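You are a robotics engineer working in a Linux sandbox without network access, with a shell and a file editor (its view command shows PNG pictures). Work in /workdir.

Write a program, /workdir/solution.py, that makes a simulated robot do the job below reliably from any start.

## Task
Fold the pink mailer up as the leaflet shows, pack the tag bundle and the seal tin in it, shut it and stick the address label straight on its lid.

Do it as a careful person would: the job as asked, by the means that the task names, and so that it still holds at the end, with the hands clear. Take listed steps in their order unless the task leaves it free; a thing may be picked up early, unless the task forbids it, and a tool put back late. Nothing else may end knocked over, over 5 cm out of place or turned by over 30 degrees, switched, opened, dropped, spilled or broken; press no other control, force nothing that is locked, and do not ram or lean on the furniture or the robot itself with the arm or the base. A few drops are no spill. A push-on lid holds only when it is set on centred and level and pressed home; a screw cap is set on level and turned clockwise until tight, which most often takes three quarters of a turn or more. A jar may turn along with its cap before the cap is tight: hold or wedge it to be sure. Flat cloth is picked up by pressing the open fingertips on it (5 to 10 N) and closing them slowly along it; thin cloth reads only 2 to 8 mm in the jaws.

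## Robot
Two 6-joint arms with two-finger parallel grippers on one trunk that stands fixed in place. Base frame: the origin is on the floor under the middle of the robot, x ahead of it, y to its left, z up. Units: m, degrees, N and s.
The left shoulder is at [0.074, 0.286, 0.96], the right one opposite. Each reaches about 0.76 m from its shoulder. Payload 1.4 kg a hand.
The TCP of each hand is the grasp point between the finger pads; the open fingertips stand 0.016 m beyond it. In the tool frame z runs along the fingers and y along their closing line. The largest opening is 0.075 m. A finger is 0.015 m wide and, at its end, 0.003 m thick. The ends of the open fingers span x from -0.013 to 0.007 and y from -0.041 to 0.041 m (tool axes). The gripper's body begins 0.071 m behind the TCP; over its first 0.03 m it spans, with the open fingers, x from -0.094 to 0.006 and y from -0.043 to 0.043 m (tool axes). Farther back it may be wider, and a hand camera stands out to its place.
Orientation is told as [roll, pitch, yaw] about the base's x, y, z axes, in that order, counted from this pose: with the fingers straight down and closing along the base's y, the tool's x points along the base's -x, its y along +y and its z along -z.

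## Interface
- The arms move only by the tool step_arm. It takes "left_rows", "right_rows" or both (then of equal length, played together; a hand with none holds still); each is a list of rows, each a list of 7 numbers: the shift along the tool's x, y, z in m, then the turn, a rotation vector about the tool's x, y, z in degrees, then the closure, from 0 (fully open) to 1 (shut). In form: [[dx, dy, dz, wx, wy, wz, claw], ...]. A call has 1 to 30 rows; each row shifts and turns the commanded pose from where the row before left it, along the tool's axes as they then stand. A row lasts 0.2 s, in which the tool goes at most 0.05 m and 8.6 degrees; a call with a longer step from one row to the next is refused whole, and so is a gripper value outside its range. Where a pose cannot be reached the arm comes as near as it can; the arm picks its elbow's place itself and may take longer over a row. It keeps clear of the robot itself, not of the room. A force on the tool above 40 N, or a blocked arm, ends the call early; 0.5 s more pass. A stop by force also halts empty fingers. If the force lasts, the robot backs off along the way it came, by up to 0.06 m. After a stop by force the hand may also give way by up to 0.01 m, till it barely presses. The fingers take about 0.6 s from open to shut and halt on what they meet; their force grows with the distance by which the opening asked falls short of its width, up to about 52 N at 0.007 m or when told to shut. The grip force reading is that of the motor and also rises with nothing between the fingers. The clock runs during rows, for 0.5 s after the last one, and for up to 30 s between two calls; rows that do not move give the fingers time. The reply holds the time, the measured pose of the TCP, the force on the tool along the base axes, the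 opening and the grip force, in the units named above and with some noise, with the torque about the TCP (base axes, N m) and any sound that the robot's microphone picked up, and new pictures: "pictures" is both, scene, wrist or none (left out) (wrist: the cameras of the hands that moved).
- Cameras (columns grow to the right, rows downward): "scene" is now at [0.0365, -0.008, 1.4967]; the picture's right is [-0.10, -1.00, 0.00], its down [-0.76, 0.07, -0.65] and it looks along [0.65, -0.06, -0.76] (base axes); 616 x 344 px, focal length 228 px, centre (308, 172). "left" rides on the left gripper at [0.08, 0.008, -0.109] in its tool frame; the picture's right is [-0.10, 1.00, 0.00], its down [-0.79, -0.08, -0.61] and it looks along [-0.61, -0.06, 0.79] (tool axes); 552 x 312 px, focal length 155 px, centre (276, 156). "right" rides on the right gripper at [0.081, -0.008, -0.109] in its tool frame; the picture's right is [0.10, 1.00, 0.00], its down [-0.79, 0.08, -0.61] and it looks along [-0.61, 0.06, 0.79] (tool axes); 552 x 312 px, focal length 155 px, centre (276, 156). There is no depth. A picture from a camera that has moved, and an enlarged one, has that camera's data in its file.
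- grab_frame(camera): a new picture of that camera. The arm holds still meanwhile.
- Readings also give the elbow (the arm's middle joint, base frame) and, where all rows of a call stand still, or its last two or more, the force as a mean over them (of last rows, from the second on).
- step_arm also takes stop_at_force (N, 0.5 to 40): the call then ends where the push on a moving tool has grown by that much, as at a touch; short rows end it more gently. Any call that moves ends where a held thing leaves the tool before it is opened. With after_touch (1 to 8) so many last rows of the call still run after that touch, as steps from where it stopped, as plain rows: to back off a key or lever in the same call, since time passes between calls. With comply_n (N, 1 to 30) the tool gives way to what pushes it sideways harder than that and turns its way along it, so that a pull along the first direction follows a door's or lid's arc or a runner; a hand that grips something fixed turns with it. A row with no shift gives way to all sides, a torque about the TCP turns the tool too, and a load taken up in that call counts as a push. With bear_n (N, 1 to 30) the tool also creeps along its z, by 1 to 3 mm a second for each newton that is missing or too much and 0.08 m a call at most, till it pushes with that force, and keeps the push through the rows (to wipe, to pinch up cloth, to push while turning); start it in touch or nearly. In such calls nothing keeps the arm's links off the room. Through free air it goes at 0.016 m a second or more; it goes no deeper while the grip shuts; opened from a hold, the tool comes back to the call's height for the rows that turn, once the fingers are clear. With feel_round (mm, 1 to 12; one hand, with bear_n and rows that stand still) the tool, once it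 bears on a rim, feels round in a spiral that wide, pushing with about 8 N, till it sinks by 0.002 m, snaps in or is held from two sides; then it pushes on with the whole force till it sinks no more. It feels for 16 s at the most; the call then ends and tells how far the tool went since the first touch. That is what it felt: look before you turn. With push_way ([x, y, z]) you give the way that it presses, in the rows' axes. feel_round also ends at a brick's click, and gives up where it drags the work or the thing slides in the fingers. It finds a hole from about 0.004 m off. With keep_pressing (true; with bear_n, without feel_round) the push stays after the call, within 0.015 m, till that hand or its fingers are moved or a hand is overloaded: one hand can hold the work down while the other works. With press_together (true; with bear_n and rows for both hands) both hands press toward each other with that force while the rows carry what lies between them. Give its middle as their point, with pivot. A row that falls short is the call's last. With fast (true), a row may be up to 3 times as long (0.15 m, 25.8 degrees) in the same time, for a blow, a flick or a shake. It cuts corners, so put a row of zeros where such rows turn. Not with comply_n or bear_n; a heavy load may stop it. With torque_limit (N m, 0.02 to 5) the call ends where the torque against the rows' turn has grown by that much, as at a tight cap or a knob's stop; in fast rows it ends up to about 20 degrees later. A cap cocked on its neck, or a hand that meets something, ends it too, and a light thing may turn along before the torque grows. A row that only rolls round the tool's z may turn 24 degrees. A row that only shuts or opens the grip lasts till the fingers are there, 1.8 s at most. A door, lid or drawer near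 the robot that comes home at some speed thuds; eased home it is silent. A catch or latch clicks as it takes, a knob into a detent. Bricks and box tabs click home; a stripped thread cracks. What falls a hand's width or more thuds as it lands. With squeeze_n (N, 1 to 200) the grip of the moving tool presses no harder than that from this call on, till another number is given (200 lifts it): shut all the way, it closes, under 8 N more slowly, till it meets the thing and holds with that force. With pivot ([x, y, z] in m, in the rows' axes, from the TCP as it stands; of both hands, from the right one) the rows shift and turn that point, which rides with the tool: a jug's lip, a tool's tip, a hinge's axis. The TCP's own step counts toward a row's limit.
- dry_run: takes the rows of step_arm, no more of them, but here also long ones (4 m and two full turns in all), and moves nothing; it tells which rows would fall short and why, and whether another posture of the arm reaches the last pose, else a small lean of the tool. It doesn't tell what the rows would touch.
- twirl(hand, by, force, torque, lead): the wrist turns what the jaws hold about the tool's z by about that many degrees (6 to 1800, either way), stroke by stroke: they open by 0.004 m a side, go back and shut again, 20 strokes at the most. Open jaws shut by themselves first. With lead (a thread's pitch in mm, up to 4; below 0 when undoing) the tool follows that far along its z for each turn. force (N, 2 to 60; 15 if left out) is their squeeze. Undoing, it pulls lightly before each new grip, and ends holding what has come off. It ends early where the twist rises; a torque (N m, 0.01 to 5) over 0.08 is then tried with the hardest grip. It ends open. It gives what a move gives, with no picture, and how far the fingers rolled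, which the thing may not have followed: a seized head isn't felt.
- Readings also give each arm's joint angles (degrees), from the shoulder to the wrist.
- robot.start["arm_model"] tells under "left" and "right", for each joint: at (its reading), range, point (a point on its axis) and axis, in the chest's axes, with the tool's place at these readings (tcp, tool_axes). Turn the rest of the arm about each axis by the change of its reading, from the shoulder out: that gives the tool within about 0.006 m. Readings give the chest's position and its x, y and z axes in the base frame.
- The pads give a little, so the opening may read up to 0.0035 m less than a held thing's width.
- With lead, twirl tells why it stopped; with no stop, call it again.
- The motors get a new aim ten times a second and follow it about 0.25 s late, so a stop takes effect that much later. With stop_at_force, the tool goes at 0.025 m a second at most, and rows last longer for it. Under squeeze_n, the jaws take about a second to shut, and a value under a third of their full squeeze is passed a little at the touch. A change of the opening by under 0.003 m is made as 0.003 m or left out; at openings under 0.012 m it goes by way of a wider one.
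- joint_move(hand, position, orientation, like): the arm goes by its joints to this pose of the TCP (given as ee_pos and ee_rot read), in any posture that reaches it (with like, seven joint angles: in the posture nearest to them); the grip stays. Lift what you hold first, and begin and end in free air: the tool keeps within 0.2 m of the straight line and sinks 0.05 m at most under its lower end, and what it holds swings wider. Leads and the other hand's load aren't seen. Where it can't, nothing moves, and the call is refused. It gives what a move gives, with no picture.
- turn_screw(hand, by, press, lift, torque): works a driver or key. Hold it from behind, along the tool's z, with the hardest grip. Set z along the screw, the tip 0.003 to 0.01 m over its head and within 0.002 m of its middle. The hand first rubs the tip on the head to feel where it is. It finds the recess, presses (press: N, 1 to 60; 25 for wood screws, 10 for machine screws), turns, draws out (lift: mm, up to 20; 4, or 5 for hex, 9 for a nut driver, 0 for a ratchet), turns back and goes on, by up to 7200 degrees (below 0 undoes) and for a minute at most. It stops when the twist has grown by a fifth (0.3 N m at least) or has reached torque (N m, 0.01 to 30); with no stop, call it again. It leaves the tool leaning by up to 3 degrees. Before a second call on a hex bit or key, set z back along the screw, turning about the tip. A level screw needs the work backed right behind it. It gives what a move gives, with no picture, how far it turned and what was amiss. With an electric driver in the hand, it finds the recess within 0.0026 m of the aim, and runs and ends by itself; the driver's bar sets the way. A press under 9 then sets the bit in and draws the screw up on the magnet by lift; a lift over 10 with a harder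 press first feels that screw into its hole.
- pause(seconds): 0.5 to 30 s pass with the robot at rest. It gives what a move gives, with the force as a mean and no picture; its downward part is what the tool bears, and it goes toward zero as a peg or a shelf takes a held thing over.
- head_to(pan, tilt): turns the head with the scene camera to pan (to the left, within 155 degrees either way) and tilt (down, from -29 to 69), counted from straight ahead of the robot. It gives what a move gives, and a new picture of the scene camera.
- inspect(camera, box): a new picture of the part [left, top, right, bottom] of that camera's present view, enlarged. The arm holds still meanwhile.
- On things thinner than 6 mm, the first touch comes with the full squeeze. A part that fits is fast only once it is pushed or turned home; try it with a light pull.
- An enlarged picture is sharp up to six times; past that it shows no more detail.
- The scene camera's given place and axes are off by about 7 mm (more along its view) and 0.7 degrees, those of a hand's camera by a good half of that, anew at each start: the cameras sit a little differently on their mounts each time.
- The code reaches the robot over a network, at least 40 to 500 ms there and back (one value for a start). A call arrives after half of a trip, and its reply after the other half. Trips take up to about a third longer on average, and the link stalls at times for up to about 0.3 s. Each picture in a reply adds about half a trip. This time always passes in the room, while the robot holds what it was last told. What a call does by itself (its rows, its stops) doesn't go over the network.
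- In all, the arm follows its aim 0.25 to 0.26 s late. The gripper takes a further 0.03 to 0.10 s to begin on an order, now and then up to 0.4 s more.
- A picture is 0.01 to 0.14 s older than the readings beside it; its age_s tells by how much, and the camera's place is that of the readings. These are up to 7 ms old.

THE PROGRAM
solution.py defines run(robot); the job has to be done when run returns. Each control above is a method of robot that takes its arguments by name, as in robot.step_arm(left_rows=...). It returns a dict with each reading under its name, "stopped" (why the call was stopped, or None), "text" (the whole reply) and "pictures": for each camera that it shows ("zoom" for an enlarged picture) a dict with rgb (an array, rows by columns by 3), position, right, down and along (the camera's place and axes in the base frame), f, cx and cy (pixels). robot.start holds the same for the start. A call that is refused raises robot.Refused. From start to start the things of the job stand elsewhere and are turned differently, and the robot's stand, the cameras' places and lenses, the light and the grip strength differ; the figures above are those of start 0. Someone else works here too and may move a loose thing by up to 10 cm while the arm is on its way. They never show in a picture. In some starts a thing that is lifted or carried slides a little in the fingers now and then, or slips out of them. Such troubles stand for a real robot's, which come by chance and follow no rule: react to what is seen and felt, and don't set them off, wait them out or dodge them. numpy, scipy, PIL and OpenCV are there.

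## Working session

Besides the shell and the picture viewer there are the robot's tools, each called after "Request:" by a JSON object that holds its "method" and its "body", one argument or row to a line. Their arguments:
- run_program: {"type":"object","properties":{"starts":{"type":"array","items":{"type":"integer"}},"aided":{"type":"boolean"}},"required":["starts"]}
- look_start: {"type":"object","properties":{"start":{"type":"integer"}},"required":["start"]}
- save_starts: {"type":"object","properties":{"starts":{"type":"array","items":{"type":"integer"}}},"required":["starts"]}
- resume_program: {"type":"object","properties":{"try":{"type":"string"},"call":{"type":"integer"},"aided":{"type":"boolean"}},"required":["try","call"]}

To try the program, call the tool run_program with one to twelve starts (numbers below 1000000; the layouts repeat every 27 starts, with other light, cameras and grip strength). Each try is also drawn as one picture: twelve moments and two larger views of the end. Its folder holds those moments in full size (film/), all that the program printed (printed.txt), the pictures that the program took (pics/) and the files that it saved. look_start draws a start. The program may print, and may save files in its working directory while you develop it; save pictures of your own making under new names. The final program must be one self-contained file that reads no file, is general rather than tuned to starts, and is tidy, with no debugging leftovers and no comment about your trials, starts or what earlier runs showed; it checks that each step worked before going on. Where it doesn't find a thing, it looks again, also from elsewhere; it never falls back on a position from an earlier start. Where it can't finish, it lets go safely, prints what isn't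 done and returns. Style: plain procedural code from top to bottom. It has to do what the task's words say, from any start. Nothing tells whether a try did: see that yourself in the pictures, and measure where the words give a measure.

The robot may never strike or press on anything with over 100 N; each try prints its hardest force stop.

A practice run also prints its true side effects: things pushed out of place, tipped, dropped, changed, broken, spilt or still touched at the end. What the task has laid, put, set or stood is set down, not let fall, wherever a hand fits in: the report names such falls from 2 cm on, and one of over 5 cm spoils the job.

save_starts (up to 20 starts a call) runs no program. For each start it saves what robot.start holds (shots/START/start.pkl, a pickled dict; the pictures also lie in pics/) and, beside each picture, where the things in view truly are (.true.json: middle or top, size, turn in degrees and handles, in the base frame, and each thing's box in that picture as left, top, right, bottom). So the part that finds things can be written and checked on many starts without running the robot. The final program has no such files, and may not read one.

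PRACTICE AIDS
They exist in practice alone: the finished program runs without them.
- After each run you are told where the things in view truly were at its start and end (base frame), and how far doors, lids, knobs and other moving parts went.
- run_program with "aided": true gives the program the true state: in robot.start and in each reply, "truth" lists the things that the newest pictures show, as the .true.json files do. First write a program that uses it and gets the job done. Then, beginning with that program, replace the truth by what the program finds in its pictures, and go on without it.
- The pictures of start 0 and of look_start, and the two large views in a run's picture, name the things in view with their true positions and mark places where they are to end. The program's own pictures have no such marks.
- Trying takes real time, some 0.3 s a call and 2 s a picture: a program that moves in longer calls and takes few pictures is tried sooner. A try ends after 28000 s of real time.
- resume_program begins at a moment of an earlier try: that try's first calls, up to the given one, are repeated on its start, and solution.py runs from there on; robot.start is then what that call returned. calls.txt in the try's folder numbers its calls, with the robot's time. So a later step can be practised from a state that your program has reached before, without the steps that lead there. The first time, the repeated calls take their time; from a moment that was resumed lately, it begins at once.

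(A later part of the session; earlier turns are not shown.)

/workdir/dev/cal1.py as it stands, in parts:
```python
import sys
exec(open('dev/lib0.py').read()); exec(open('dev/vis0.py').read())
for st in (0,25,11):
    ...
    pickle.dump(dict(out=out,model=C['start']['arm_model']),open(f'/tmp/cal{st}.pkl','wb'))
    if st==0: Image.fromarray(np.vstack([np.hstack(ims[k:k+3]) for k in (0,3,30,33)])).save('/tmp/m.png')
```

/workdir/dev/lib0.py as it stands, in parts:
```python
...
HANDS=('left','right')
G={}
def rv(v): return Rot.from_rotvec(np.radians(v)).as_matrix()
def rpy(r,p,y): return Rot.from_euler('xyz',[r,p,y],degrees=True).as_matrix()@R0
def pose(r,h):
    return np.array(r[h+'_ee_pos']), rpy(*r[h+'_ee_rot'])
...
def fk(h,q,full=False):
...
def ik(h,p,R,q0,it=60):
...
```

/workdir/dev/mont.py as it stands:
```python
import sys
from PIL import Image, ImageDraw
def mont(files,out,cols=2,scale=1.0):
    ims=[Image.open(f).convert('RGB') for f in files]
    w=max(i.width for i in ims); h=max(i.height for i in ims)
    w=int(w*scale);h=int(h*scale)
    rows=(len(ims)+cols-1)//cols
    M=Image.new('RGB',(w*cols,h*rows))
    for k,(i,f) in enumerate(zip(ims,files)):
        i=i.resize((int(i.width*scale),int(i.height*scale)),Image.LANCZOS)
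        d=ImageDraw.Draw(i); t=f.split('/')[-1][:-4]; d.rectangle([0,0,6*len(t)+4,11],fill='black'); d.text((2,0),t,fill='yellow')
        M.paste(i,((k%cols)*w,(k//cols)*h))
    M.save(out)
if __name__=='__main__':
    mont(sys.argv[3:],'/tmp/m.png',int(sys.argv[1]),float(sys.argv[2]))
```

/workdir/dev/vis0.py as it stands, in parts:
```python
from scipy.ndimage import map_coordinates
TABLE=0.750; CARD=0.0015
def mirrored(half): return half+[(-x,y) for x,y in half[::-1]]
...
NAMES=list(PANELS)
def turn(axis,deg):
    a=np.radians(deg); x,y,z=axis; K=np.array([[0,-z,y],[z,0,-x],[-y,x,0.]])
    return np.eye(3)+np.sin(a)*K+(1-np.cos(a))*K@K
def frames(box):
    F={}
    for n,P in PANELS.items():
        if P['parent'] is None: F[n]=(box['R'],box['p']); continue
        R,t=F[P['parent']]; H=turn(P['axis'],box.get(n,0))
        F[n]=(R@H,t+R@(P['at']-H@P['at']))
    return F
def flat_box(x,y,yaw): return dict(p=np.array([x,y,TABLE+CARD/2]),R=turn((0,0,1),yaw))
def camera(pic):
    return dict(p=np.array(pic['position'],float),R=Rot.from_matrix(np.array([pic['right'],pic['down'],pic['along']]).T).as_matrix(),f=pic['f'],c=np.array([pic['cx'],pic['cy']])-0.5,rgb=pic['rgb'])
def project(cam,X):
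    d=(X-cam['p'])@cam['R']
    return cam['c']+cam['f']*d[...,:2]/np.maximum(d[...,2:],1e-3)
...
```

```bash
cd /workdir; cat > dev/cal3.py <<'E'
exec(open('dev/lib0.py').read())
from scipy.optimize import least_squares
JI=[0,1,3,4,5,6]
for st in (0,25,11):
    C=pickle.load(open(f'/tmp/cal{st}.pkl','rb')); G['model']=C['model']
    for h in HANDS:
        O=[o for o in C['out'] if o['h']==h]
        E=[];D=[];S=[]
        for o in O:
            q=np.array(o['r'][h+'_joint angles']); P,R=fk(h,q); p,Rt=pose(o['r'],h)
            E.append(np.r_[1000*(p-P),Rot.from_matrix(Rt@R.T).as_rotvec(degrees=True)])
            qc,_=ik(h,o['cmd'][0],o['cmd'][1],q); qr,_=ik(h,p,Rt,q); D.append((qr-qc)[JI]); S.append(np.sign(q-o['qp'])[JI])
        D=np.array(D);S=np.array(S)
        print(st,h,'fk err',np.mean(E,0).round(2),np.std(E,0).round(2))
        print('    up  ',np.array([np.median(D[S[:,j]>0,j]) for j in range(6)]).round(2),np.array([np.std(D[S[:,j]>0,j]) for j in range(6)]).round(2))
        print('    down',np.array([np.median(D[S[:,j]<0,j]) for j in range(6)]).round(2),np.array([np.std(D[S[:,j]<0,j]) for j in range(6)]).round(2))
for h in HANDS:
    P,R,ax,pt=fk(h,[0,0,0,90,0,90,0],True); print(P,R,ax,pt,sep='\n')
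E
python3 dev/cal3.py
```

```text
0 left fk err [ 0.08 -0.    0.04  0.   -0.    0.01] [0.18 0.23 0.21 0.04 0.06 0.05]
    up   [-0.45 -0.68 -0.47 -0.31 -0.49 -0.56] [0.11 0.63 0.37 0.46 0.24 0.27]
    down [0.1  0.59 0.4  0.34 0.36 0.4 ] [0.1  0.53 0.53 0.39 0.29 0.15]
0 right fk err [-0.02 -0.04  0.06 -0.    0.    0.01] [0.25 0.26 0.36 0.05 0.05 0.05]
    up   [-0.23 -0.49 -0.24  0.07 -0.37 -0.37] [0.15 0.64 0.34 0.41 0.38 0.14]
    down [0.26 1.04 0.05 0.15 0.68 0.28] [0.22 0.61 0.74 0.57 0.37 0.13]
25 left fk err [-0.01 -0.09 -0.1  -0.    0.01 -0.02] [0.25 0.21 0.23 0.03 0.06 0.04]
    up   [-0.16 -0.78 -0.19 -0.65 -0.53 -0.34] [0.16 0.65 0.53 0.37 0.33 0.29]
    down [0.28 0.36 0.78 0.02 0.33 0.75] [0.14 0.36 0.5  0.37 0.29 0.19]
25 right fk err [ 0.09  0.05  0.06  0.01 -0.01  0.  ] [0.25 0.24 0.32 0.04 0.05 0.05]
    up   [-0.2  -0.43 -0.76 -0.2  -0.42 -0.53] [0.15 0.76 0.73 0.57 0.36 0.12]
    down [0.28 1.19 0.18 0.48 0.43 0.28] [0.3  0.83 0.77 0.59 0.34 0.18]
11 left fk err [-0.04 -0.02  0.12 -0.03 -0.    0.  ] [0.23 0.27 0.32 0.05 0.05 0.05]
    up   [-0.28 -0.88 -0.15 -0.34 -0.55 -0.44] [0.14 0.5  0.51 0.29 0.24 0.16]
    down [0.12 0.51 0.71 0.37 0.44 0.35] [0.17 0.92 0.45 0.52 0.11 0.17]
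11 right fk err [-0.06 -0.01  0.08  0.02 -0.    0.  ] [0.24 0.25 0.26 0.05 0.05 0.05]
    up   [-0.28 -0.65 -0.63 -0.02 -0.71 -0.5 ] [0.18 0.64 0.63 0.46 0.41 0.23]
    down [0.16 0.99 0.16 0.44 0.23 0.26] [0.29 0.63 0.48 0.5  0.42 0.18]
[0.5654 0.3001 1.2399]
[[-0.0001 -0.0001  1.    ]
 [ 0.0001  1.      0.0001]
 [-1.      0.0001 -0.0001]]
[[ 0.      0.     -1.    ]
 [-0.0001  1.      0.    ]
 [ 0.      0.      0.    ]
 [-0.0001  1.     -0.    ]
 [-0.0001  1.     -0.    ]
 [ 0.     -0.0001  1.    ]
 [-1.     -0.0001  0.0001]]
[[0.06   0.3    0.9191]
 [0.08   0.3    0.96  ]
 [0.08   0.3    0.96  ]
 [0.08   0.3    1.224 ]
 [0.3251 0.3    1.284 ]
 [0.3991 0.3    1.3234]
 [0.4344 0.3    1.2839]]
[ 0.5654 -0.3001  1.2399]
[[-0.0002  0.0001  1.    ]
 [-0.0001  1.     -0.0001]
 [-1.     -0.0002 -0.0002]]
[[ 0.      0.      1.    ]
 [ 0.0001  1.      0.    ]
 [ 0.      0.      0.    ]
 [ 0.0001  1.      0.    ]
 [ 0.0001  1.     -0.    ]
 [-0.0002 -0.     -1.    ]
 [ 1.     -0.0001 -0.0002]]
[[ 0.06   -0.3     0.9191]
 [ 0.08   -0.3     0.96  ]
 [ 0.08   -0.3     0.96  ]
 [ 0.08   -0.3     1.224 ]
 [ 0.3251 -0.3     1.284 ]
 [ 0.3991 -0.3     1.3235]
 [ 0.4344 -0.3     1.284 ]]
```

```bash
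cd /workdir; cat > /tmp/f.py <<'E'
exec(open('dev/lib0.py').read()); exec(open('dev/vis0.py').read())
import json
def load(f):
    d=json.load(open(f+'.json')); d['rgb']=np.array(Image.open(f+'.png').convert('RGB')); return camera(d)
outs=[]
for f,p,Re,y,(a0,a1,b0,b1) in (('runs/006_start0/pics/032_zoom',[0.362,-0.0473,1.1048],[0.1,-0.8,0.3],0.0375,(-0.12,0.03,-0.11,0.04)),('runs/006_start0/pics/031_zoom',[0.362,-0.0473,1.1048],[0.1,-0.8,0.3],0.0,(-0.26,0.04,-0.13,0.12))):
    cam=load(f); R=rv(Re)@rpy(-90,0,0)@rv([0,0,2.3]); s=(a1-a0)/750
    Z,X=np.meshgrid(np.arange(a0,a1,s),np.arange(b0,b1,s))
    if R[2,1]>0: y=-y
    P=np.array(p)+Z[...,None]*R[:,2]+X[...,None]*R[:,0]+y*R[:,1]
    uv=project(cam,P).astype('f4'); im=cv2.remap(cam['rgb'],uv[...,0],uv[...,1],cv2.INTER_CUBIC)
    im=(255*(im/255.)**0.5).astype('u1'); g=0.01 if s<0.0003 else 0.02
    for z in np.arange(a0,a1,g): k=int((z-a0)/s); im[::5,k]=(255,0,0); cv2.putText(im,'%d'%round(z*1000),(k,10),0,0.35,(0,0,255))
    for x in np.arange(b0,b1,g): k=int((x-b0)/s); im[k,::5]=(255,0,0); cv2.putText(im,'%d'%round(x*1000),(0,k),0,0.35,(0,0,255))
    outs.append(np.pad(im,((0,760-im.shape[0]),(0,0),(0,0))))
Image.fromarray(np.hstack(outs)).save('/tmp/m.png')
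E
python3 /tmp/f.py
```

```text
(no output)
```

View /tmp/m.png

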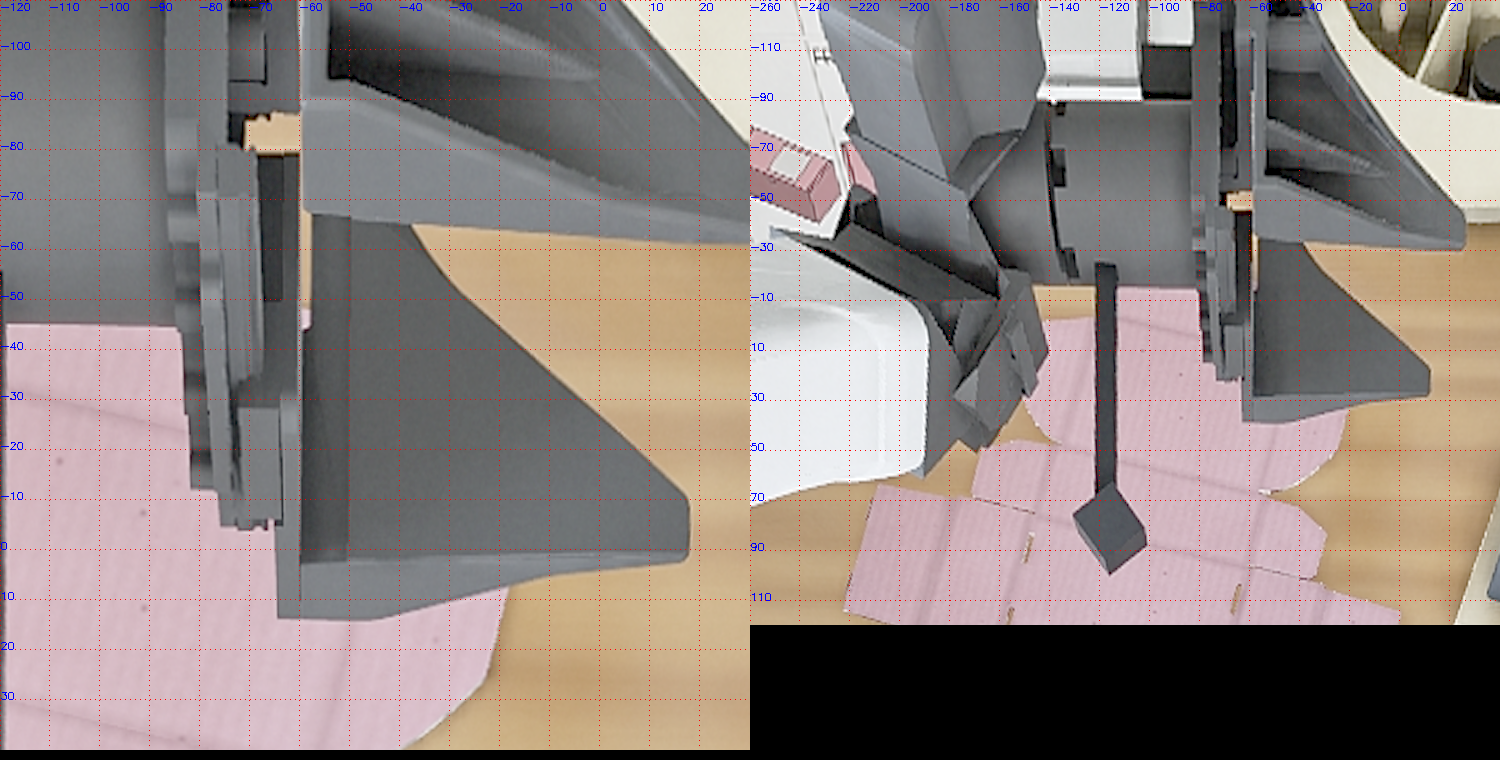

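```bash
cd /workdir; sed -n 20,44p runs/006_start0/calls.txt | tr '\n' ';'; python3 - <<'E'
from PIL import Image
import numpy as np
ims=[]
for i in (0,5,9,14):
    row=[]
    for h in ('left','right'):
        im=Image.open(f'shots/{i}/pics/000_{h}.png').convert('RGB').crop((196,110,376,230)).resize((720,480),Image.BICUBIC); row.append(np.array(im))
    ims.append(np.hstack(row))
Image.fromarray(np.vstack(ims[:2])).save('/tmp/m.png')
E
```

```text
20 21.0 s step_arm;21 21.9 s step_arm;22 22.8 s step_arm;23 23.8 s step_arm;24 25.9 s step_arm;25 29.8 s step_arm;26 30.0 s inspect;27 30.4 s inspect;28 30.7 s grab_frame;29 31.0 s inspect;30 33.0 s step_arm;31 33.3 s inspect;32 33.6 s inspect;33 34.0 s grab_frame;34 34.3 s inspect;35 36.1 s step_arm;36 36.3 s inspect;37 36.7 s inspect;38 37.0 s grab_frame;39 37.3 s inspect;40 39.4 s step_arm;41 39.6 s inspect;42 39.9 s inspect;43 40.2 s grab_frame;44 40.5 s inspect;
```

```bash
cd /workdir; cat > dev/core.py <<'E'
import numpy as np, cv2
from scipy.ndimage import map_coordinates
from scipy.spatial.transform import Rotation as Rot
HANDS=('left','right')
SIDE={'left':1,'right':-1}
DOWN=np.diag([-1.,1,-1])
AHEAD=np.array([[0.,0,1],[0,1,0],[-1,0,0]])
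TIP=np.array([0,0,0.016])
LOW=np.array([-140,-85,-86,-87,-87,-117.]); HIGH=np.array([140,115,83,87,87,117.])
BAND=np.array([0.22,0.6,0.42,0.28,0.42,0.42])
X,Y,Z=np.eye(3)
S={}
def turn(axis,deg):
    a=np.radians(deg); x,y,z=axis; K=np.array([[0,-z,y],[z,0,-x],[-y,x,0.]])
    return np.eye(3)+np.sin(a)*K+(1-np.cos(a))*K@K
def rv(v): return Rot.from_rotvec(np.radians(v)).as_matrix()
def rvec(R): return Rot.from_matrix(R).as_rotvec(degrees=True)
def unit(v): return np.asarray(v,float)/np.linalg.norm(v)
def chain(hand,q):
    a,f,ph=np.radians(np.cumsum(q[1:4])); H=turn(Z,q[0]); o=np.array([0.06,0.3*SIDE[hand],0.96])
    elbow=np.array([0.02+0.264*np.sin(a),0,0.264*np.cos(a)])
    wrist=elbow+[0.245*np.cos(f)+0.06*np.sin(f),0,0.06*np.cos(f)-0.245*np.sin(f)]
    centre=wrist+[0.074*np.cos(ph),0,-0.074*np.sin(ph)]
    R=H@turn(Y,np.degrees(ph))@turn(Z,q[4])@turn(X,q[5])@AHEAD
    return o+H@elbow,o+H@wrist,o+H@centre,R
def tool(hand,q):
    *_,centre,R=chain(hand,q)
    return centre+R@[0.0441,0,0.1663],R
def joints(hand,p,R):
    d=p-R@[0.0441,0,0.1663]-[0.06,0.3*SIDE[hand],0.96]
    head=np.degrees(np.arctan2(d[1],d[0])); M=turn(Z,-head)@R@AHEAD.T
    ph=np.arctan2(-M[2,0],M[0,0]); yaw=np.degrees(np.arcsin(np.clip(M[1,0],-1,1))); roll=np.degrees(np.arctan2(-M[1,2],M[1,1]))
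    if ph<-1.6: ph+=2*np.pi
    r=np.hypot(d[0],d[1])-0.02-0.074*np.cos(ph); z=d[2]+0.074*np.sin(ph); L=np.hypot(r,z); fore=np.hypot(0.245,0.06)
    c=(L*L-0.264**2-fore**2)/(2*0.264*fore); bend=np.arccos(np.clip(c,-1,1))
    a=np.arctan2(r,z)-np.arctan2(fore*np.sin(bend),0.264+fore*np.cos(bend)); b=bend-np.arctan2(0.245,0.06)
    return np.array([head,np.degrees(a),np.degrees(b),np.degrees(ph-a-b),yaw,roll]),c
def reachable(hand,p,R):
    q,c=joints(hand,p-R@TIP,R)
    return min((q-LOW).min(),(HIGH-q).min(),(0.96-c)*100)
def reading(r,hand):
    return np.array(r[hand+'_ee_pos']),Rot.from_euler('xyz',r[hand+'_ee_rot'],degrees=True).as_matrix()@DOWN
def sag(hand,q):
    elbow,wrist,centre,R=chain(hand,q); out=turn(Z,q[0])[:,0]; body=centre+0.065*R[:,2]
    def load(at,*masses): return 9.81*sum(m*(c-at)@out for m,c in masses)
    return load(elbow,(1.0,(elbow+wrist)/2),(0.8,centre),(0.7,body)),load(wrist,(0.8,centre),(0.7,body)),-6.9*(body-centre)@np.cross(Z,R[:,2]*0+turn(Z,q[0])@turn(Y,q[1:4].sum())@Z)
CAL0=np.r_[np.zeros(12),0.15,0.4,0.,-0.2]
CAL_SD=np.r_[0.8,1.5,1.5,2,2,2.5,[0.003]*3,[0.35]*3,0.15,0.3,0.4,0.06]
def bent(hand,q,cal,way):
    t=sag(hand,q)
    return q+cal[:6]+[cal[15]*way[0],0,cal[12]*t[0],cal[13]*t[1],cal[14]*t[2],0]
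def begin(robot):
    S.update(robot=robot,r=robot.start)
    for h in HANDS:
        p,R=reading(robot.start,h); q=joints(h,p,R)[0]
        S[h]=dict(cmd=(p,R),claw=0.,q=q,way=np.zeros(6),bias=np.zeros(6),cal=CAL0.copy(),fix=np.zeros(3),goal=(p+R@TIP,R))
def read_q(hand): return joints(hand,*reading(S['r'],hand))[0]
def where(hand):
    A=S[hand]; p,R=tool(hand,bent(hand,read_q(hand),A['cal'],A['way']))
    return p+R@TIP+A['fix'],R
def wanted(hand,p,R):
    A=S[hand]; qt,c=joints(hand,p-R@TIP-A['fix'],R); q=qt
    for _ in range(2): q=q+qt-bent(hand,q,A['cal'],A['way'])
    return q
def rows_to(hand,q,claw):
    A=S[hand]; A['way']=np.clip(A['way']+(q-A['q'])/0.25,-1,1); A['q']=q; A['claw']=claw
    p,R=tool(hand,np.clip(q+A['bias']+BAND*A['way'],LOW-0.8,HIGH+0.8)); p0,R0=A['cmd']; A['cmd']=(p,R)
    w=rvec(R0.T@R); n=int(max(1,np.ceil(np.linalg.norm(p-p0)/0.049),np.ceil(np.linalg.norm(w)/8.5)))
    return [[*map(float,(R0@rv(w*k/n)).T@(p-p0)/n),*map(float,w/n),float(claw)] for k in range(n)]
def play(rows,hold=0,**options):
    n=max(len(x) for x in rows.values())+hold
    for h in rows: rows[h]=rows[h]+[[0.]*6+[float(S[h]['claw'])]]*(n-len(rows[h]))
    for k in range(0,n,30):
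        r=S['r']=S['robot'].step_arm(**{h+'_rows':rows[h][k:k+30] for h in rows},**options)
        if r['stopped'] or 'out of reach' in r['text']: log('  !! stop',r['stopped'],[l for l in r['text'].split('\n') if 'reach' in l])
        if r['stopped']: break
    return r
def move(step=0.025,swing=6,hold=0,by_joints=False,opt={},**ways):
    ways={h:w if isinstance(w,list) else [w] for h,w in ways.items()}; rows={h:[] for h in ways}
    for k in range(max(len(w) for w in ways.values())):
        legs={}
        for h,w in ways.items():
            if k<len(w):
                p0,R0=S[h]['goal']; p,R,claw=w[k]
                legs[h]=(p0,R0,p0 if p is None else np.array(p,float),R0 if R is None else R,S[h]['claw'] if claw is None else claw)
        n=int(np.ceil(max(max(np.linalg.norm(p-p0)/step,np.linalg.norm(rvec(R0.T@R))/swing,1) for p0,R0,p,R,_ in legs.values())))
        for h,(p0,R0,p,R,claw) in legs.items():
            if reachable(h,p,R)<0: log('  !! unreachable',h,p,joints(h,p-R@TIP,R))
            w=rvec(R0.T@R); q0=S[h]['q']; q1=wanted(h,p,R)
            m=max(n,int(np.abs(q1-q0).max()/swing)) if by_joints else n
            for a in np.arange(1,m+1)/m:
                rows[h]+=rows_to(h,q0+a*(q1-q0) if by_joints else wanted(h,p0+a*(p-p0),R0@rv(a*w)),claw)
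            S[h]['goal']=(p,R)
    return play(rows,hold,**opt)
def settle(*hands,tol=0.001,tries=3):
    for _ in range(tries):
        rows={}
        for h in hands:
            A=S[h]
            if np.linalg.norm(where(h)[0]-A['goal'][0])>tol:
                q=wanted(h,*A['goal']); e=q-read_q(h); old=A['way'].copy()
                A['q']=q-np.where(abs(e)>0.12,e,0)*2
                A['bias']=A['bias']+np.where((abs(e)>0.12)&(e*old<0),0.6*e,e)
                rows[h]=rows_to(h,q,A['claw'])
        if not rows: break
        play(rows)
def aimed(z,x):
    z=unit(z); y=unit(np.cross(z,x)); return np.array([np.cross(y,z),y,z]).T
E
cat > dev/devtools.py <<'E'
import pickle,base64,copy,time,os
from PIL import Image
np.set_printoptions(precision=4,suppress=True,linewidth=170)
DEV=dict(n=0,states={},pic=0)
def log(*a):
    with open('log.txt','a') as f: print('[%d]'%DEV['n'],*a,file=f)
class Counted:
    def __init__(s,robot): s._r=robot; s.start=robot.start; s.Refused=robot.Refused
    def __getattr__(s,name):
        def call(**kw):
            r=getattr(s._r,name)(**kw); DEV['n']+=1
            if isinstance(r,dict):
                if 'truth' in r and r.get('pictures'): DEV['truth']=r['truth']
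                if r.get('sound') or r.get('heard') or any(w in r['text'] for w in ('click','thud','crack','sound','heard')): log('  SOUND',[l for l in r['text'].split('\n') if any(w in l for w in ('click','thud','crack','sound','heard'))])
            return r
        return call
def mark(tag):
    st={k:v for k,v in S.items() if k not in('robot','r')}; st['r']={k:v for k,v in S['r'].items() if k not in ('pictures','truth')}
    with open('mark_%s.pkl'%tag,'wb') as f: pickle.dump((DEV['n'],st),f)
    log('MARK',tag,DEV['n'])
def restore(robot,blob):
    n,st=pickle.loads(base64.b64decode(blob)); S.update(st); S['robot']=robot; DEV['n']=n
def show(h,tag=''):
    p,R=where(h); g=S[h]['goal']; r=S['r']; b=S.get('box',dict(R=np.eye(3),p=np.zeros(3)))
    log(tag,h,'tip',((p-b['p'])@b['R']*1000).round(1),'err',((p-g[0])@b['R']*1000).round(1),'F',(np.array(r[h+'_ft_force'])@b['R']).round(1),'gap',r[h+'_finger_gap'],'q',read_q(h).round())
def truth(tag=''):
    T={t['name'].replace('pink mailer ',''):t for t in DEV.get('truth',[])}; s=''
    if 'pink mailer' in T: m=T['pink mailer']; s+='box %s %s tilt %s | '%(m['centre'],m['yaw'],m['tilt'])
    log('   TRUTH',tag,s+', '.join('%s %.0f'%(n.replace('right ','R').replace('left ','L').replace(' wall','').replace(' ','_'),t['now']) for n,t in T.items() if 'now' in t and 'drawer' not in n))
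    return T
def save(im,tag):
    DEV['pic']+=1; Image.fromarray(np.ascontiguousarray(im)).save('v%03d_%02d_%s.jpg'%(DEV['n'],DEV['pic'],tag),quality=88)
E
cat > dev/build.py <<'E'
import sys,base64,pickle
parts=['dev/core.py','dev/vis.py','dev/devtools.py']
src=''.join(open(p).read()+'\n' for p in parts)
for a in sys.argv[1:]:
    if a.endswith('.pkl'):
        b=open(a,'rb').read(); src+='BLOB=%r\n'%base64.b64encode(b); print('resume at call',pickle.loads(b)[0])
for a in sys.argv[1:]:
    if a.endswith('.py'): src+=open(a).read()+'\n'
open('solution.py','w').write(src); compile(src,'solution.py','exec')
E
python3 - <<'E'
s=open('/workdir/dev/vis0.py').read()
s=s.replace("from scipy.ndimage import map_coordinates\n","")
i=s.index('def turn('); j=s.index('def frames(')
s=s[:i]+s[j:]
open('/workdir/dev/vis.py','w').write(s)
E
cat > /tmp/t.py <<'E'
exec(open('dev/core.py').read()); exec(open('dev/vis.py').read()); exec(open('dev/devtools.py').read())
from scipy.optimize import least_squares
MOUNT={}
for st in (0,25,11):
  C=pickle.load(open(f'/tmp/cal{st}.pkl','rb'))
  for h in HANDS:
    O=[o for o in C['out'] if o['h']==h and o['n']>100]; D=[]
    for o in O:
        p,R=reading(o['r'],h); q=joints(h,p,R)[0]; qq=np.array(o['r'][h+'_joint angles']); s=SIDE[h]
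        P,RR=tool(h,q); assert np.linalg.norm(P-p)<1e-6 and np.abs(RR-R).max()<1e-6
        way=np.sign(qq-o['qp'])[0]*-s
        D.append((q,[way],R.T@(o['cam']['p']-p),R.T@o['cam']['R'],o['cam2'],q-[-s*qq[0],qq[1],qq[3]-90,qq[4],s*(qq[5]-90),-s*qq[6]]))
    def res(x):
        cal=CAL0+x*CAL_SD; e=[]
        for q,way,mp,mR,c,_ in D:
            p,R=tool(h,bent(h,q,cal,way)); Rc=R@rv(cal[9:12])@mR; pc=p+R@(mp+cal[6:9])
            Q=c['R']@Rc.T; e.append(np.r_[(c['p']+Q@(p-pc)-p)*1000,4*rvec(Q)])
        return np.r_[np.ravel(e),x]
    r=least_squares(res,np.zeros(16)); cal=CAL0+r.x*CAL_SD
    print(st,h,repr(cal.round(4).tolist()),r.fun[:-16].reshape(-1,6).std(0).round(2))
    print('   ',np.mean([d[2] for d in D],0),np.std([d[2] for d in D],0),np.mean([d[5] for d in D],0).round(2),np.std([d[5] for d in D],0).round(2))
E
python3 /tmp/t.py
```

```text
0 left [-0.0683, 0.5226, -1.417, 0.4635, 0.0662, 2.3595, 0.0003, 0.0004, -0.0006, 0.2715, 0.5747, 0.0307, 0.1602, 0.5395, 0.8909, -0.2518] [1.   0.98 0.77 0.75 0.75 0.72]
    [ 0.0799  0.0081 -0.1101] [0.0003 0.0003 0.0002] [ 0.01  0.01 -0.04  0.02  0.01  0.  ] [0.04 0.04 0.06 0.07 0.04 0.05]
0 right [1.1784, -0.6413, 0.0474, -2.4869, -2.6436, 2.2348, -0.0029, -0.0006, -0.0078, 0.0862, 0.1709, 0.0624, 0.3335, -0.0056, 0.6651, -0.1357] [1.32 1.33 1.27 0.93 0.92 1.1 ]
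    [ 0.0807 -0.0081 -0.1083] [0.0003 0.0002 0.0002] [-0.01  0.01 -0.03  0.02  0.   -0.01] [0.03 0.06 0.12 0.09 0.04 0.05]
25 left [1.2546, 0.8999, -1.2825, 1.2613, -0.9222, -3.6309, -0.0036, 0.0018, -0.0011, -0.0986, 0.1444, -0.1435, 0.069, 0.6786, 0.3377, -0.25] [1.26 1.8  0.98 1.08 0.81 0.68]
    [ 0.0802  0.0078 -0.1102] [0.0003 0.0003 0.0002] [-0.    0.01 -0.01 -0.01 -0.    0.01] [0.04 0.05 0.07 0.06 0.03 0.04]
25 right [-0.2961, 1.4823, -1.7913, 3.1773, -2.2067, -1.2874, 0.0031, -0.0026, -0.0035, -0.2813, -0.0297, 0.0288, -0.0965, 0.6457, 0.548, -0.1652] [1.31 1.95 1.38 1.14 0.68 1.02]
    [ 0.0802 -0.0076 -0.1087] [0.0003 0.0003 0.0001] [-0.   -0.   -0.01  0.01  0.   -0.01] [0.03 0.08 0.15 0.09 0.04 0.05]
11 left [0.3022, 1.5617, -2.0921, 1.0894, 0.3485, 2.8063, 0.0017, -0.0011, -0.0011, -0.3808, -0.0916, 0.0989, 0.0926, 0.5206, 0.2425, -0.2624] [1.73 1.7  1.71 1.24 1.05 1.44]
    [ 0.08    0.0082 -0.1102] [0.0003 0.0003 0.0002] [ 0.01  0.01 -0.02  0.01 -0.01  0.  ] [0.04 0.04 0.06 0.05 0.05 0.04]
11 right [-0.5353, 1.7282, -2.0288, 3.3025, -0.8044, -3.2837, 0.0016, 0.001, -0.0018, -0.2647, 0.3025, -0.0957, -0.1029, 0.9228, 0.2507, -0.2063] [1.52 2.43 1.88 1.88 1.01 1.65]
    [ 0.08   -0.0079 -0.1086] [0.0003 0.0002 0.0002] [-0.01  0.   -0.    0.    0.01 -0.  ] [0.03 0.05 0.1  0.1  0.04 0.05]
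```

```bash
cd /workdir; cat > dev/x0.py <<'E'
CALS={'left':[-0.0683, 0.5226, -1.417, 0.4635, 0.0662, 2.3595, 0.0003, 0.0004, -0.0006, 0.2715, 0.5747, 0.0307, 0.1602, 0.5395, 0.8909, -0.2518],
'right':[1.1784, -0.6413, 0.0474, -2.4869, -2.6436, 2.2348, -0.0029, -0.0006, -0.0078, 0.0862, 0.1709, 0.0624, 0.3335, -0.0056, 0.6651, -0.1357]}
def B(x,y,z): b=S['box']; return b['p']+b['R']@np.array([x,y,z])/1000-[0,0,CARD/2]
def BR(z,x): return S['box']['R']@aimed(z,x)
def lean(t,az): t,az=np.radians([t,az]); return np.array([np.sin(t)*np.cos(az),np.sin(t)*np.sin(az),-np.cos(t)])
def dirn(az): return np.array([np.cos(np.radians(az)),np.sin(np.radians(az)),0])
def zoom_at(X,w,tag,cam='scene'):
    c=S['scene']; u,v=project(c,X); h=w*344/616
    r=S['robot'].inspect(camera=cam,box=[int(u-w),int(v-h),int(u+w),int(v+h)]); save(r['pictures']['zoom']['rgb'],tag); truth(tag)
def peek(h,tag,w=110):
    u,v=290,150; hh=w*312/552
    r=S['robot'].inspect(camera=h,box=[int(max(0,u-w)),int(max(0,v-hh)),int(min(552,u+w)),int(min(312,v+hh))]); save(r['pictures']['zoom']['rgb'],tag); truth(tag)
def setup(robot):
    begin(robot)
    for h in HANDS: S[h]['cal']=np.array(CALS[h]); S[h]['goal']=where(h)
    S['box']=flat_box(0.428,0.124,-103)
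    r=robot.head_to(pan=12,tilt=58); S['scene']=camera(r['pictures']['scene'])
E
cat > dev/e3.py <<'E'
def run(robot):
    robot=Counted(robot); setup(robot)
    RR=BR(lean(30,152),dirn(-28)); RL=BR(-Z,-Y)
    move(left=(B(-215,0,150),RL,1),right=(B(30,0,150),RR,1),by_joints=True); show('left');show('right')
    move(left=(B(-215,0,20),RL,1),right=(B(30,0,20),RR,1)); show('left');show('right')
    settle('left','right'); show('left');show('right')
    for z in (10,6,3,0,-3,-6,-9):
        move(left=(B(-215,0,max(z,-3)),RL,1),right=(B(30,0,z),RR,1),hold=2); show('left',z);show('right',z)
    peek('left','down'); mark('a')
    for x in (-211,-208,-205,-202,-199):
        move(left=(B(x,0,-1),RL,1),hold=2); show('left',x)
    peek('left','touch',50)
    for a in (2,5,10,20,30,45):
        c,s=np.cos(np.radians(a)),np.sin(np.radians(a))
        move(left=(B(-85.8-115*c,0,115*s-1),RL,1),step=0.004,hold=2); show('left',a); peek('left','lift%d'%a)
E
python3 dev/build.py dev/x0.py dev/e3.py
cat > dev/v.sh <<'E'
#!/bin/bash
# usage: v.sh [cols scale pattern]
d=${D:-$(ls -dt /workdir/runs/*/ | head -1)}; echo $d; [ -z "$Q" ] && cat $d/log.txt | cut -c1-${C:-230}; tail -5 $d/printed.txt
python3 /workdir/dev/mont.py ${1:-3} ${2:-0.8} $(ls $d/v*${3}*.jpg)
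E
chmod +x dev/v.sh
```

```text
(no output)
```

Request:
{"method": "run_program", "body": {
  "starts": [0],
  "aided": true
}}

```text
start 0: the program ran to its end; ended at 43 s after 32 calls; force stops 0; side effects: swap box is still touched; picture: runs/008_start0/film.png
truly, at the start (base frame, m): pink mailer middle [0.428, 0.124, 0.751], turned -103.0 degrees; tag bundle middle [0.436, -0.348, 0.768], turned -18.0 degrees; pink mailer inside top [0.432, 0.123, 0.752], turned -103.0 degrees; seal tin middle [0.412, -0.421, 0.767], turned -18.0 degrees; address label middle [0.464, -0.262, 0.834], turned -18.0 degrees; pink mailer right front ear middle [0.322, 0.038, 0.751], turned to -0.0 degrees (shut 90.0, open 0.0); pink mailer front wall middle [0.345, 0.143, 0.751], turned to 0.0 degrees (shut 90.0, open 0.0); pink mailer right outer wall middle [0.401, 0.012, 0.751], turned to -0.0 degrees (shut 90.0, open 0.0); pink mailer right wall top middle [0.394, -0.019, 0.751], turned to 0.0 degrees (shut 90.0, open 0.0); pink mailer right inner wall middle [0.387, -0.049, 0.751], turned to 0.0 degrees (shut 90.0, open 0.0); pink mailer right back ear middle [0.484, -0.001, 0.751], turned to 0.0 degrees (shut 90.0, open 0.0); pink mailer left front ear middle [0.371, 0.248, 0.751], turned to -0.0 degrees (shut 90.0, open 0.0); pink mailer back wall middle [0.511, 0.104, 0.751], turned to -0.0 degrees (shut 90.0, open 0.0); pink mailer left outer wall middle [0.454, 0.236, 0.751], turned to -0.0 degrees (shut 90.0, open 0.0); pink mailer left wall top middle [0.461, 0.266, 0.751], turned to 0.0 degrees (shut 90.0, open 0.0); label feeder middle [0.476, -0.223, 0.796], turned -18.0 degrees
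truly, at the end (base frame, m): pink mailer middle [0.429, 0.125, 0.751], turned -103.0 degrees; tag bundle middle [0.436, -0.348, 0.768], turned -18.0 degrees; pink mailer inside top [0.433, 0.124, 0.752], turned -103.0 degrees; seal tin middle [0.412, -0.421, 0.767], turned -18.0 degrees; address label middle [0.464, -0.262, 0.834], turned -18.0 degrees; pink mailer right outer wall middle [0.403, 0.013, 0.751], turned to 0.0 degrees (shut 90.0, open 0.0); pink mailer left inner wall middle [0.47, 0.298, 0.752], turned to 0.0 degrees (shut 90.0, open 0.0); pink mailer left wall top middle [0.463, 0.268, 0.752], turned to 0.1 degrees (shut 90.0, open 0.0); pink mailer front wall middle [0.347, 0.145, 0.751], turned to 0.0 degrees (shut 90.0, open 0.0); pink mailer back wall middle [0.512, 0.106, 0.751], turned to 0.0 degrees (shut 90.0, open 0.0); pink mailer left outer wall middle [0.455, 0.237, 0.751], turned to 0.7 degrees (shut 90.0, open 0.0); pink mailer right front ear middle [0.323, 0.039, 0.751], turned to 0.0 degrees (shut 90.0, open 0.0); pink mailer right wall top middle [0.395, -0.017, 0.751], turned to -0.0 degrees (shut 90.0, open 0.0); pink mailer right back ear middle [0.485, 0.001, 0.751], turned to 0.0 degrees (shut 90.0, open 0.0); pink mailer left front ear middle [0.373, 0.249, 0.751], turned to 0.0 degrees (shut 90.0, open 0.0); pink mailer left back ear middle [0.535, 0.211, 0.751], turned to 0.0 degrees (shut 90.0, open 0.0)
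truly, parts that move: pink mailer right front ear turns from 90 (shut) to 0 (open) degrees: -0 at the start, -0 to -0 on the way, 0 at the end; pink mailer front wall turns from 90 (shut) to 0 (open) degrees: 0 at the start, 0 to 0 on the way, 0 at the end; pink mailer right outer wall turns from 90 (shut) to 0 (open) degrees: -0 at the start, -0 to -0 on the way, 0 at the end; pink mailer right wall top turns from 90 (shut) to 0 (open) degrees: 0 at the start, 0 to 0 on the way, -0 at the end; pink mailer right inner wall turns from 90 (shut) to 0 (open) degrees: 0 at the start, 0 to 0 on the way, 0 at the end; pink mailer right back ear turns from 90 (shut) to 0 (open) degrees: 0 at the start, 0 to 0 on the way, 0 at the end; pink mailer left front ear turns from 90 (shut) to 0 (open) degrees: -0 at the start, -0 to -0 on the way, 0 at the end; pink mailer back wall turns from 90 (shut) to 0 (open) degrees: -0 at the start, -0 to -0 on the way, 0 at the end
```

```bash
cd /workdir; dev/v.sh
```

```text
/workdir/runs/008_start0/
[2]  left tip [-212.3    0.4  149.4] err [2.7 0.4 0.1] F [  4.5 -12.5  -3.5] gap 0.0 q [  3.  45. -34.  78.  -0.  13.]
[2]  right tip [ 30.9  -1.8 149.6] err [ 0.9 -1.8  0.3] F [ 4.1 -1.5  0.6] gap 0.0 q [ 46.  42. -26.  46.   3.  -3.]
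[3]  left tip [-214.4   -0.4   21. ] err [ 0.6 -0.4  1.7] F [1.3 1.1 2.8] gap 0.0 q [  3.  51. -14.  53.  -0.  14.]
[3]  right tip [30.1 -2.2 21.4] err [ 0.1 -2.2  2.2] F [-1.4  1.2  3.1] gap 0.0 q [ 47.  50. -10.  21.   3.  -3.]
[6]  left tip [-215.1   -1.3   18.1] err [-0.1 -1.3 -1.2] F [ 1.3 -2.8 -0.2] gap 0.0 q [  3.  51. -14.  53.   0.  14.]
[6]  right tip [30.3  3.2 19.8] err [0.3 3.2 0.5] F [-3.1  2.9 -0.5] gap 0.0 q [ 46.  50. -10.  21.   4.  -4.]
[7] 10 left tip [-216.1    1.3   11.6] err [-1.1  1.3  2.3] F [ 1.2 -1.6  1.7] gap 0.0 q [  3.  52. -14.  51.   0.  14.]
[7] 10 right tip [29.7  2.6 11.9] err [-0.3  2.6  2.7] F [0.3 0.9 1.6] gap 0.0 q [ 46.  51. -10.  19.   3.  -4.]
[8] 6 left tip [-215.4   -0.4    6. ] err [-0.4 -0.4  0.7] F [ 1.1 -1.8  1.5] gap 0.0 q [  3.  53. -14.  51.   0.  14.]
[8] 6 right tip [30.6  1.9  5.9] err [0.6 1.9 0.7] F [ 0.3 -0.2  1.7] gap 0.0 q [46. 52. -9. 19.  4. -4.]
[9] 3 left tip [-216.2    1.     4.6] err [-1.2  1.   2.3] F [0.5 0.2 1.7] gap 0.0 q [  3.  53. -14.  51.   0.  14.]
[9] 3 right tip [30.4  1.8  2.8] err [0.4 1.8 0.5] F [-0.6  0.1  2.1] gap 0.0 q [46. 52. -9. 18.  4. -4.]
[10] 0 left tip [-216.5    1.5    1.9] err [-1.5  1.5  2.6] F [0.9 0.1 1.3] gap 0.0 q [  3.  53. -14.  50.   0.  14.]
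[10] 0 right tip [29.4  2.3  2.3] err [-0.6  2.3  3. ] F [ 1.  -0.1  3.1] gap 0.0 q [46. 52. -9. 18.  3. -4.]
[11] -3 left tip [-216.2    1.3   -2. ] err [-1.2  1.3  1.8] F [-0.6  0.4  2.7] gap 0.0 q [  3.  54. -14.  50.   0.  14.]
[11] -3 right tip [28.2  3.   2. ] err [-1.8  3.   5.8] F [ 5.  -1.1  3.1] gap 0.0 q [46. 52. -9. 17.  3. -4.]
[12] -6 left tip [-216.2    1.3   -2. ] err [-1.2  1.3  1.8] F [0.2 0.5 3. ] gap 0.0 q [  3.  54. -14.  50.   0.  14.]
[12] -6 right tip [27.9  3.1  1.8] err [-2.1  3.1  8.6] F [ 6.1 -3.3  5.4] gap 0.0 q [46. 52. -9. 17.  3. -4.]
[13] -9 left tip [-216.2    1.3   -2. ] err [-1.2  1.3  1.8] F [-0.2  0.4  1.8] gap 0.0 q [  3.  54. -14.  50.   0.  14.]
[13] -9 right tip [27.7  3.1  1.8] err [-2.3  3.1 11.5] F [ 5.4 -1.7  6.7] gap 0.0 q [46. 52. -9. 17.  3. -4.]
[14]    TRUTH down box [0.429, 0.125, 0.751] -103.0 tilt 0 | Linner -0, Lwall_top -0, Router 0, front 0, back 0, Louter 0, Rfront_ear 0, Rwall_top -0, Rback_ear 0, Lfront_ear 0, Lback_ear 0
[14] MARK a 14
[15] -211 left tip [-216.4    1.4   -1.2] err [-5.4  1.4  0.5] F [-3.6  9.6 -1.1] gap 0.0 q [  3.  53. -13.  49.   0.  13.]
[16] -208 left tip [-210.1    2.7   -1.2] err [-2.1  2.7  0.5] F [-1.8  4.7 -0.8] gap 0.0 q [  2.  53. -13.  49.   0.  13.]
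[17] -205 left tip [-209.8    2.8   -1.2] err [-4.8  2.8  0.5] F [-3.1  6.6 -0.6] gap 0.0 q [  2.  53. -13.  49.   1.  12.]
[18] -202 left tip [-209.5    3.1   -1. ] err [-7.5  3.1  0.7] F [-3.5  5.3 -1.1] gap 0.0 q [  2.  53. -13.  49.   1.  12.]
[19] -199 left tip [-209.1    3.1   -1.1] err [-10.1   3.1   0.7] F [-4.1  5.2  0.2] gap 0.0 q [  1.  53. -13.  49.   1.  12.]
[20]    TRUTH touch box [0.429, 0.125, 0.751] -103.0 tilt 0 | Linner 0, Lwall_top -0, Router 0, Louter 0, front 0, back -0, Rfront_ear 0, Rwall_top -0, Rback_ear 0, Lback_ear 0, Lfront_ear 0
[21] 2 left tip [-207.2    3.    -0.2] err [-6.4  3.  -2.4] F [-1.   3.7 -2.3] gap 0.0 q [  1.  53. -12.  49.   1.  12.]
[22]    TRUTH lift2 box [0.429, 0.125, 0.751] -103.0 tilt 0 | Linner 0, Lwall_top 0, Router 0, Louter 0, front 0, back -0, Rfront_ear 0, Rwall_top -0, Rback_ear 0, Lback_ear 0, Lfront_ear 0
[23] 5 left tip [-205.1   -0.8    5.1] err [-4.7 -0.8 -3.2] F [ 0.8 -0.7 -2.2] gap 0.0 q [  2.  52. -13.  51.   1.  12.]
[24]    TRUTH lift5 box [0.429, 0.125, 0.751] -103.0 tilt 0 | Linner 0, Lwall_top 0, Router 0, Louter 1, front 0, back 0, Rfront_ear 0, Rwall_top -0, Rback_ear 0, Lfront_ear 0, Lback_ear 0
[25] 10 left tip [-204.9   -2.2   13.9] err [-5.8 -2.2 -4.3] F [-0.5 -0.3 -2.4] gap 0.0 q [  1.  51. -13.  52.   1.  12.]
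[26]    TRUTH lift10 box [0.429, 0.125, 0.751] -103.0 tilt 0 | Linner 0, Lwall_top 0, Router 0, Louter 1, front 0, back 0, Rfront_ear 0, Rwall_top -0, Rback_ear 0, Lfront_ear 0, Lback_ear 0
[27] 20 left tip [-196.2   -0.6   33.6] err [-2.4 -0.6 -3.9] F [-0.4 -1.8 -2.4] gap 0.0 q [  0.  49. -13.  54.   1.  11.]
[28]    TRUTH lift20 box [0.429, 0.125, 0.751] -103.0 tilt 0 | Linner 0, Lwall_top 0, Router 0, Louter 1, front 0, back 0, Rfront_ear 0, Rwall_top -0, Rback_ear 0, Lfront_ear 0, Lback_ear 0
[29] 30 left tip [-188.2    0.5   52. ] err [-2.8  0.5 -3.8] F [-0.5 -0.4 -2.7] gap 0.0 q [ -1.  47. -15.  57.   1.  10.]
[30]    TRUTH lift30 box [0.429, 0.125, 0.751] -103.0 tilt 0 | Linner 0, Lwall_top 0, Router 0, front 0, back 0, Louter 1, Rfront_ear 0, Rwall_top -0, Rback_ear 0, Lfront_ear 0, Lback_ear 0
[31] 45 left tip [-168.4    0.    75.2] err [-1.3  0.  -4.4] F [ 0.2 -0.9 -2.6] gap 0.0 q [ -3.  44. -16.  61.   1.   8.]
[32]    TRUTH lift45 box [0.429, 0.125, 0.751] -103.0 tilt 0 | Router 0, Linner 0, Lwall_top 0, front 0, back 0, Louter 1, Rfront_ear 0, Rwall_top -0, Rback_ear 0, Lfront_ear 0, Lback_ear 0
```

View /tmp/m.png

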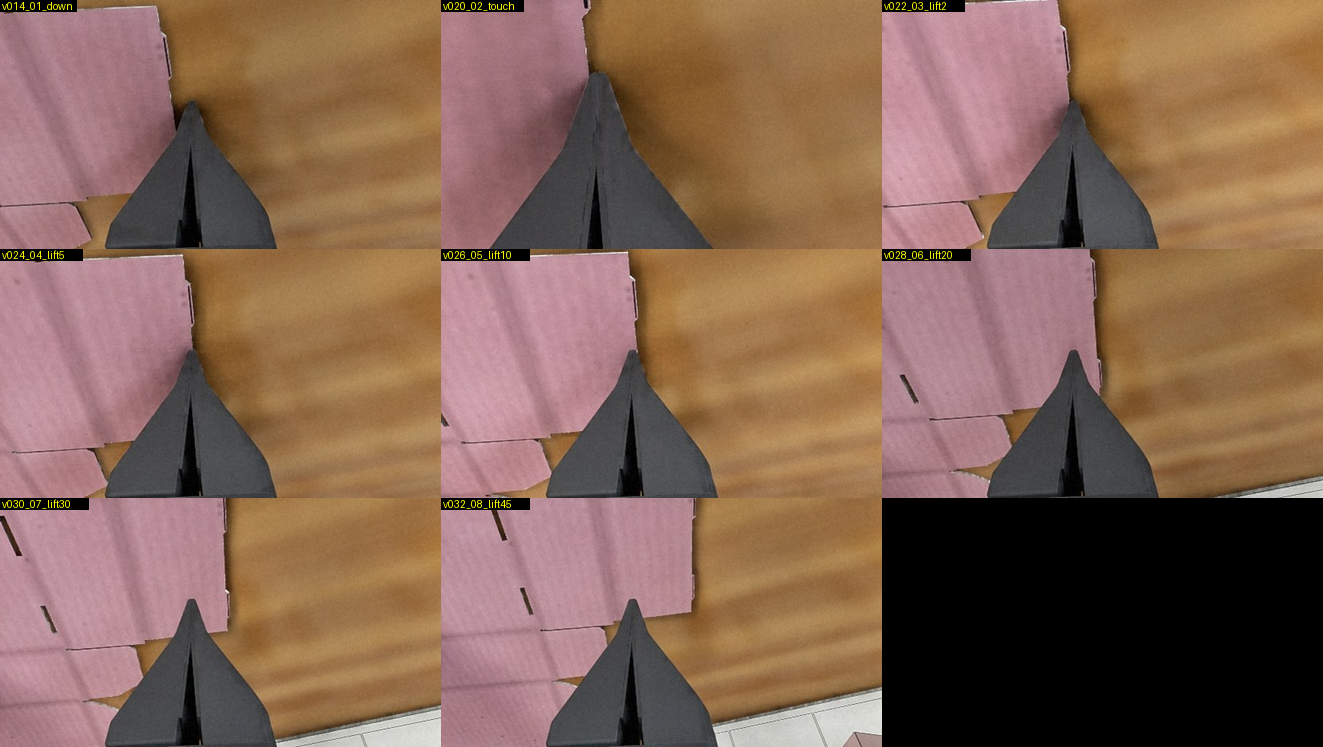

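```bash
cd /workdir; cat > dev/e4.py <<'E'
def attempt(tag,R,c,claw,down=7,push=14,top=30):
    h='left'; P=lambda x,z:(B(x,0,z)-R@c,R,claw)
    move(left=[(S[h]['goal'][0]*[1,1,0]+[0,0,0.86],None,claw),P(-218,90),P(-218,10)]); settle(h,tries=2)
    move(left=P(-216,-down),step=0.006,hold=1); show(h,tag+' down')
    move(left=P(-205+push,-down),step=0.004,hold=1); show(h,tag+' in')
    for a in (0,5,12,top):
        cc,s=np.cos(np.radians(a)),np.sin(np.radians(a)); r=119.5-push*(1 if a<20 else 0.5)
        move(left=P(-85.8-r*cc,119.5*s),step=0.003,hold=1)
        if a>0: show(h,a); peek(h,'%s_%d'%(tag,a),130) if a>5 else None
    move(left=[P(-215,60),P(-215,110)],step=0.01); peek(h,tag+'_free',200)
    Rv=BR(-Z,-Y); move(left=[(B(-215,0,140),Rv,1),(B(-185,0,140),Rv,1),(B(-190,0,-8),Rv,1),(B(-190,0,30),Rv,1)],step=0.015)
def run(robot):
    robot=Counted(robot); restore(robot,BLOB)
    move(right=(B(32,-2,-16),None,1))
    for t in (10,22,35):
        R=BR(lean(t,0),-Y); attempt('in%d'%t,R,np.array([0,0.0375,0])*-np.sign(R[:,1]@S['box']['R'][:,0]),0)
    attempt('edge',BR(-Z,X),np.array([0.006,0,0]),1)
E
python3 dev/build.py dev/x0.py dev/e4.py runs/008_start0/mark_a.pkl
```

```text
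resume at call 14
```

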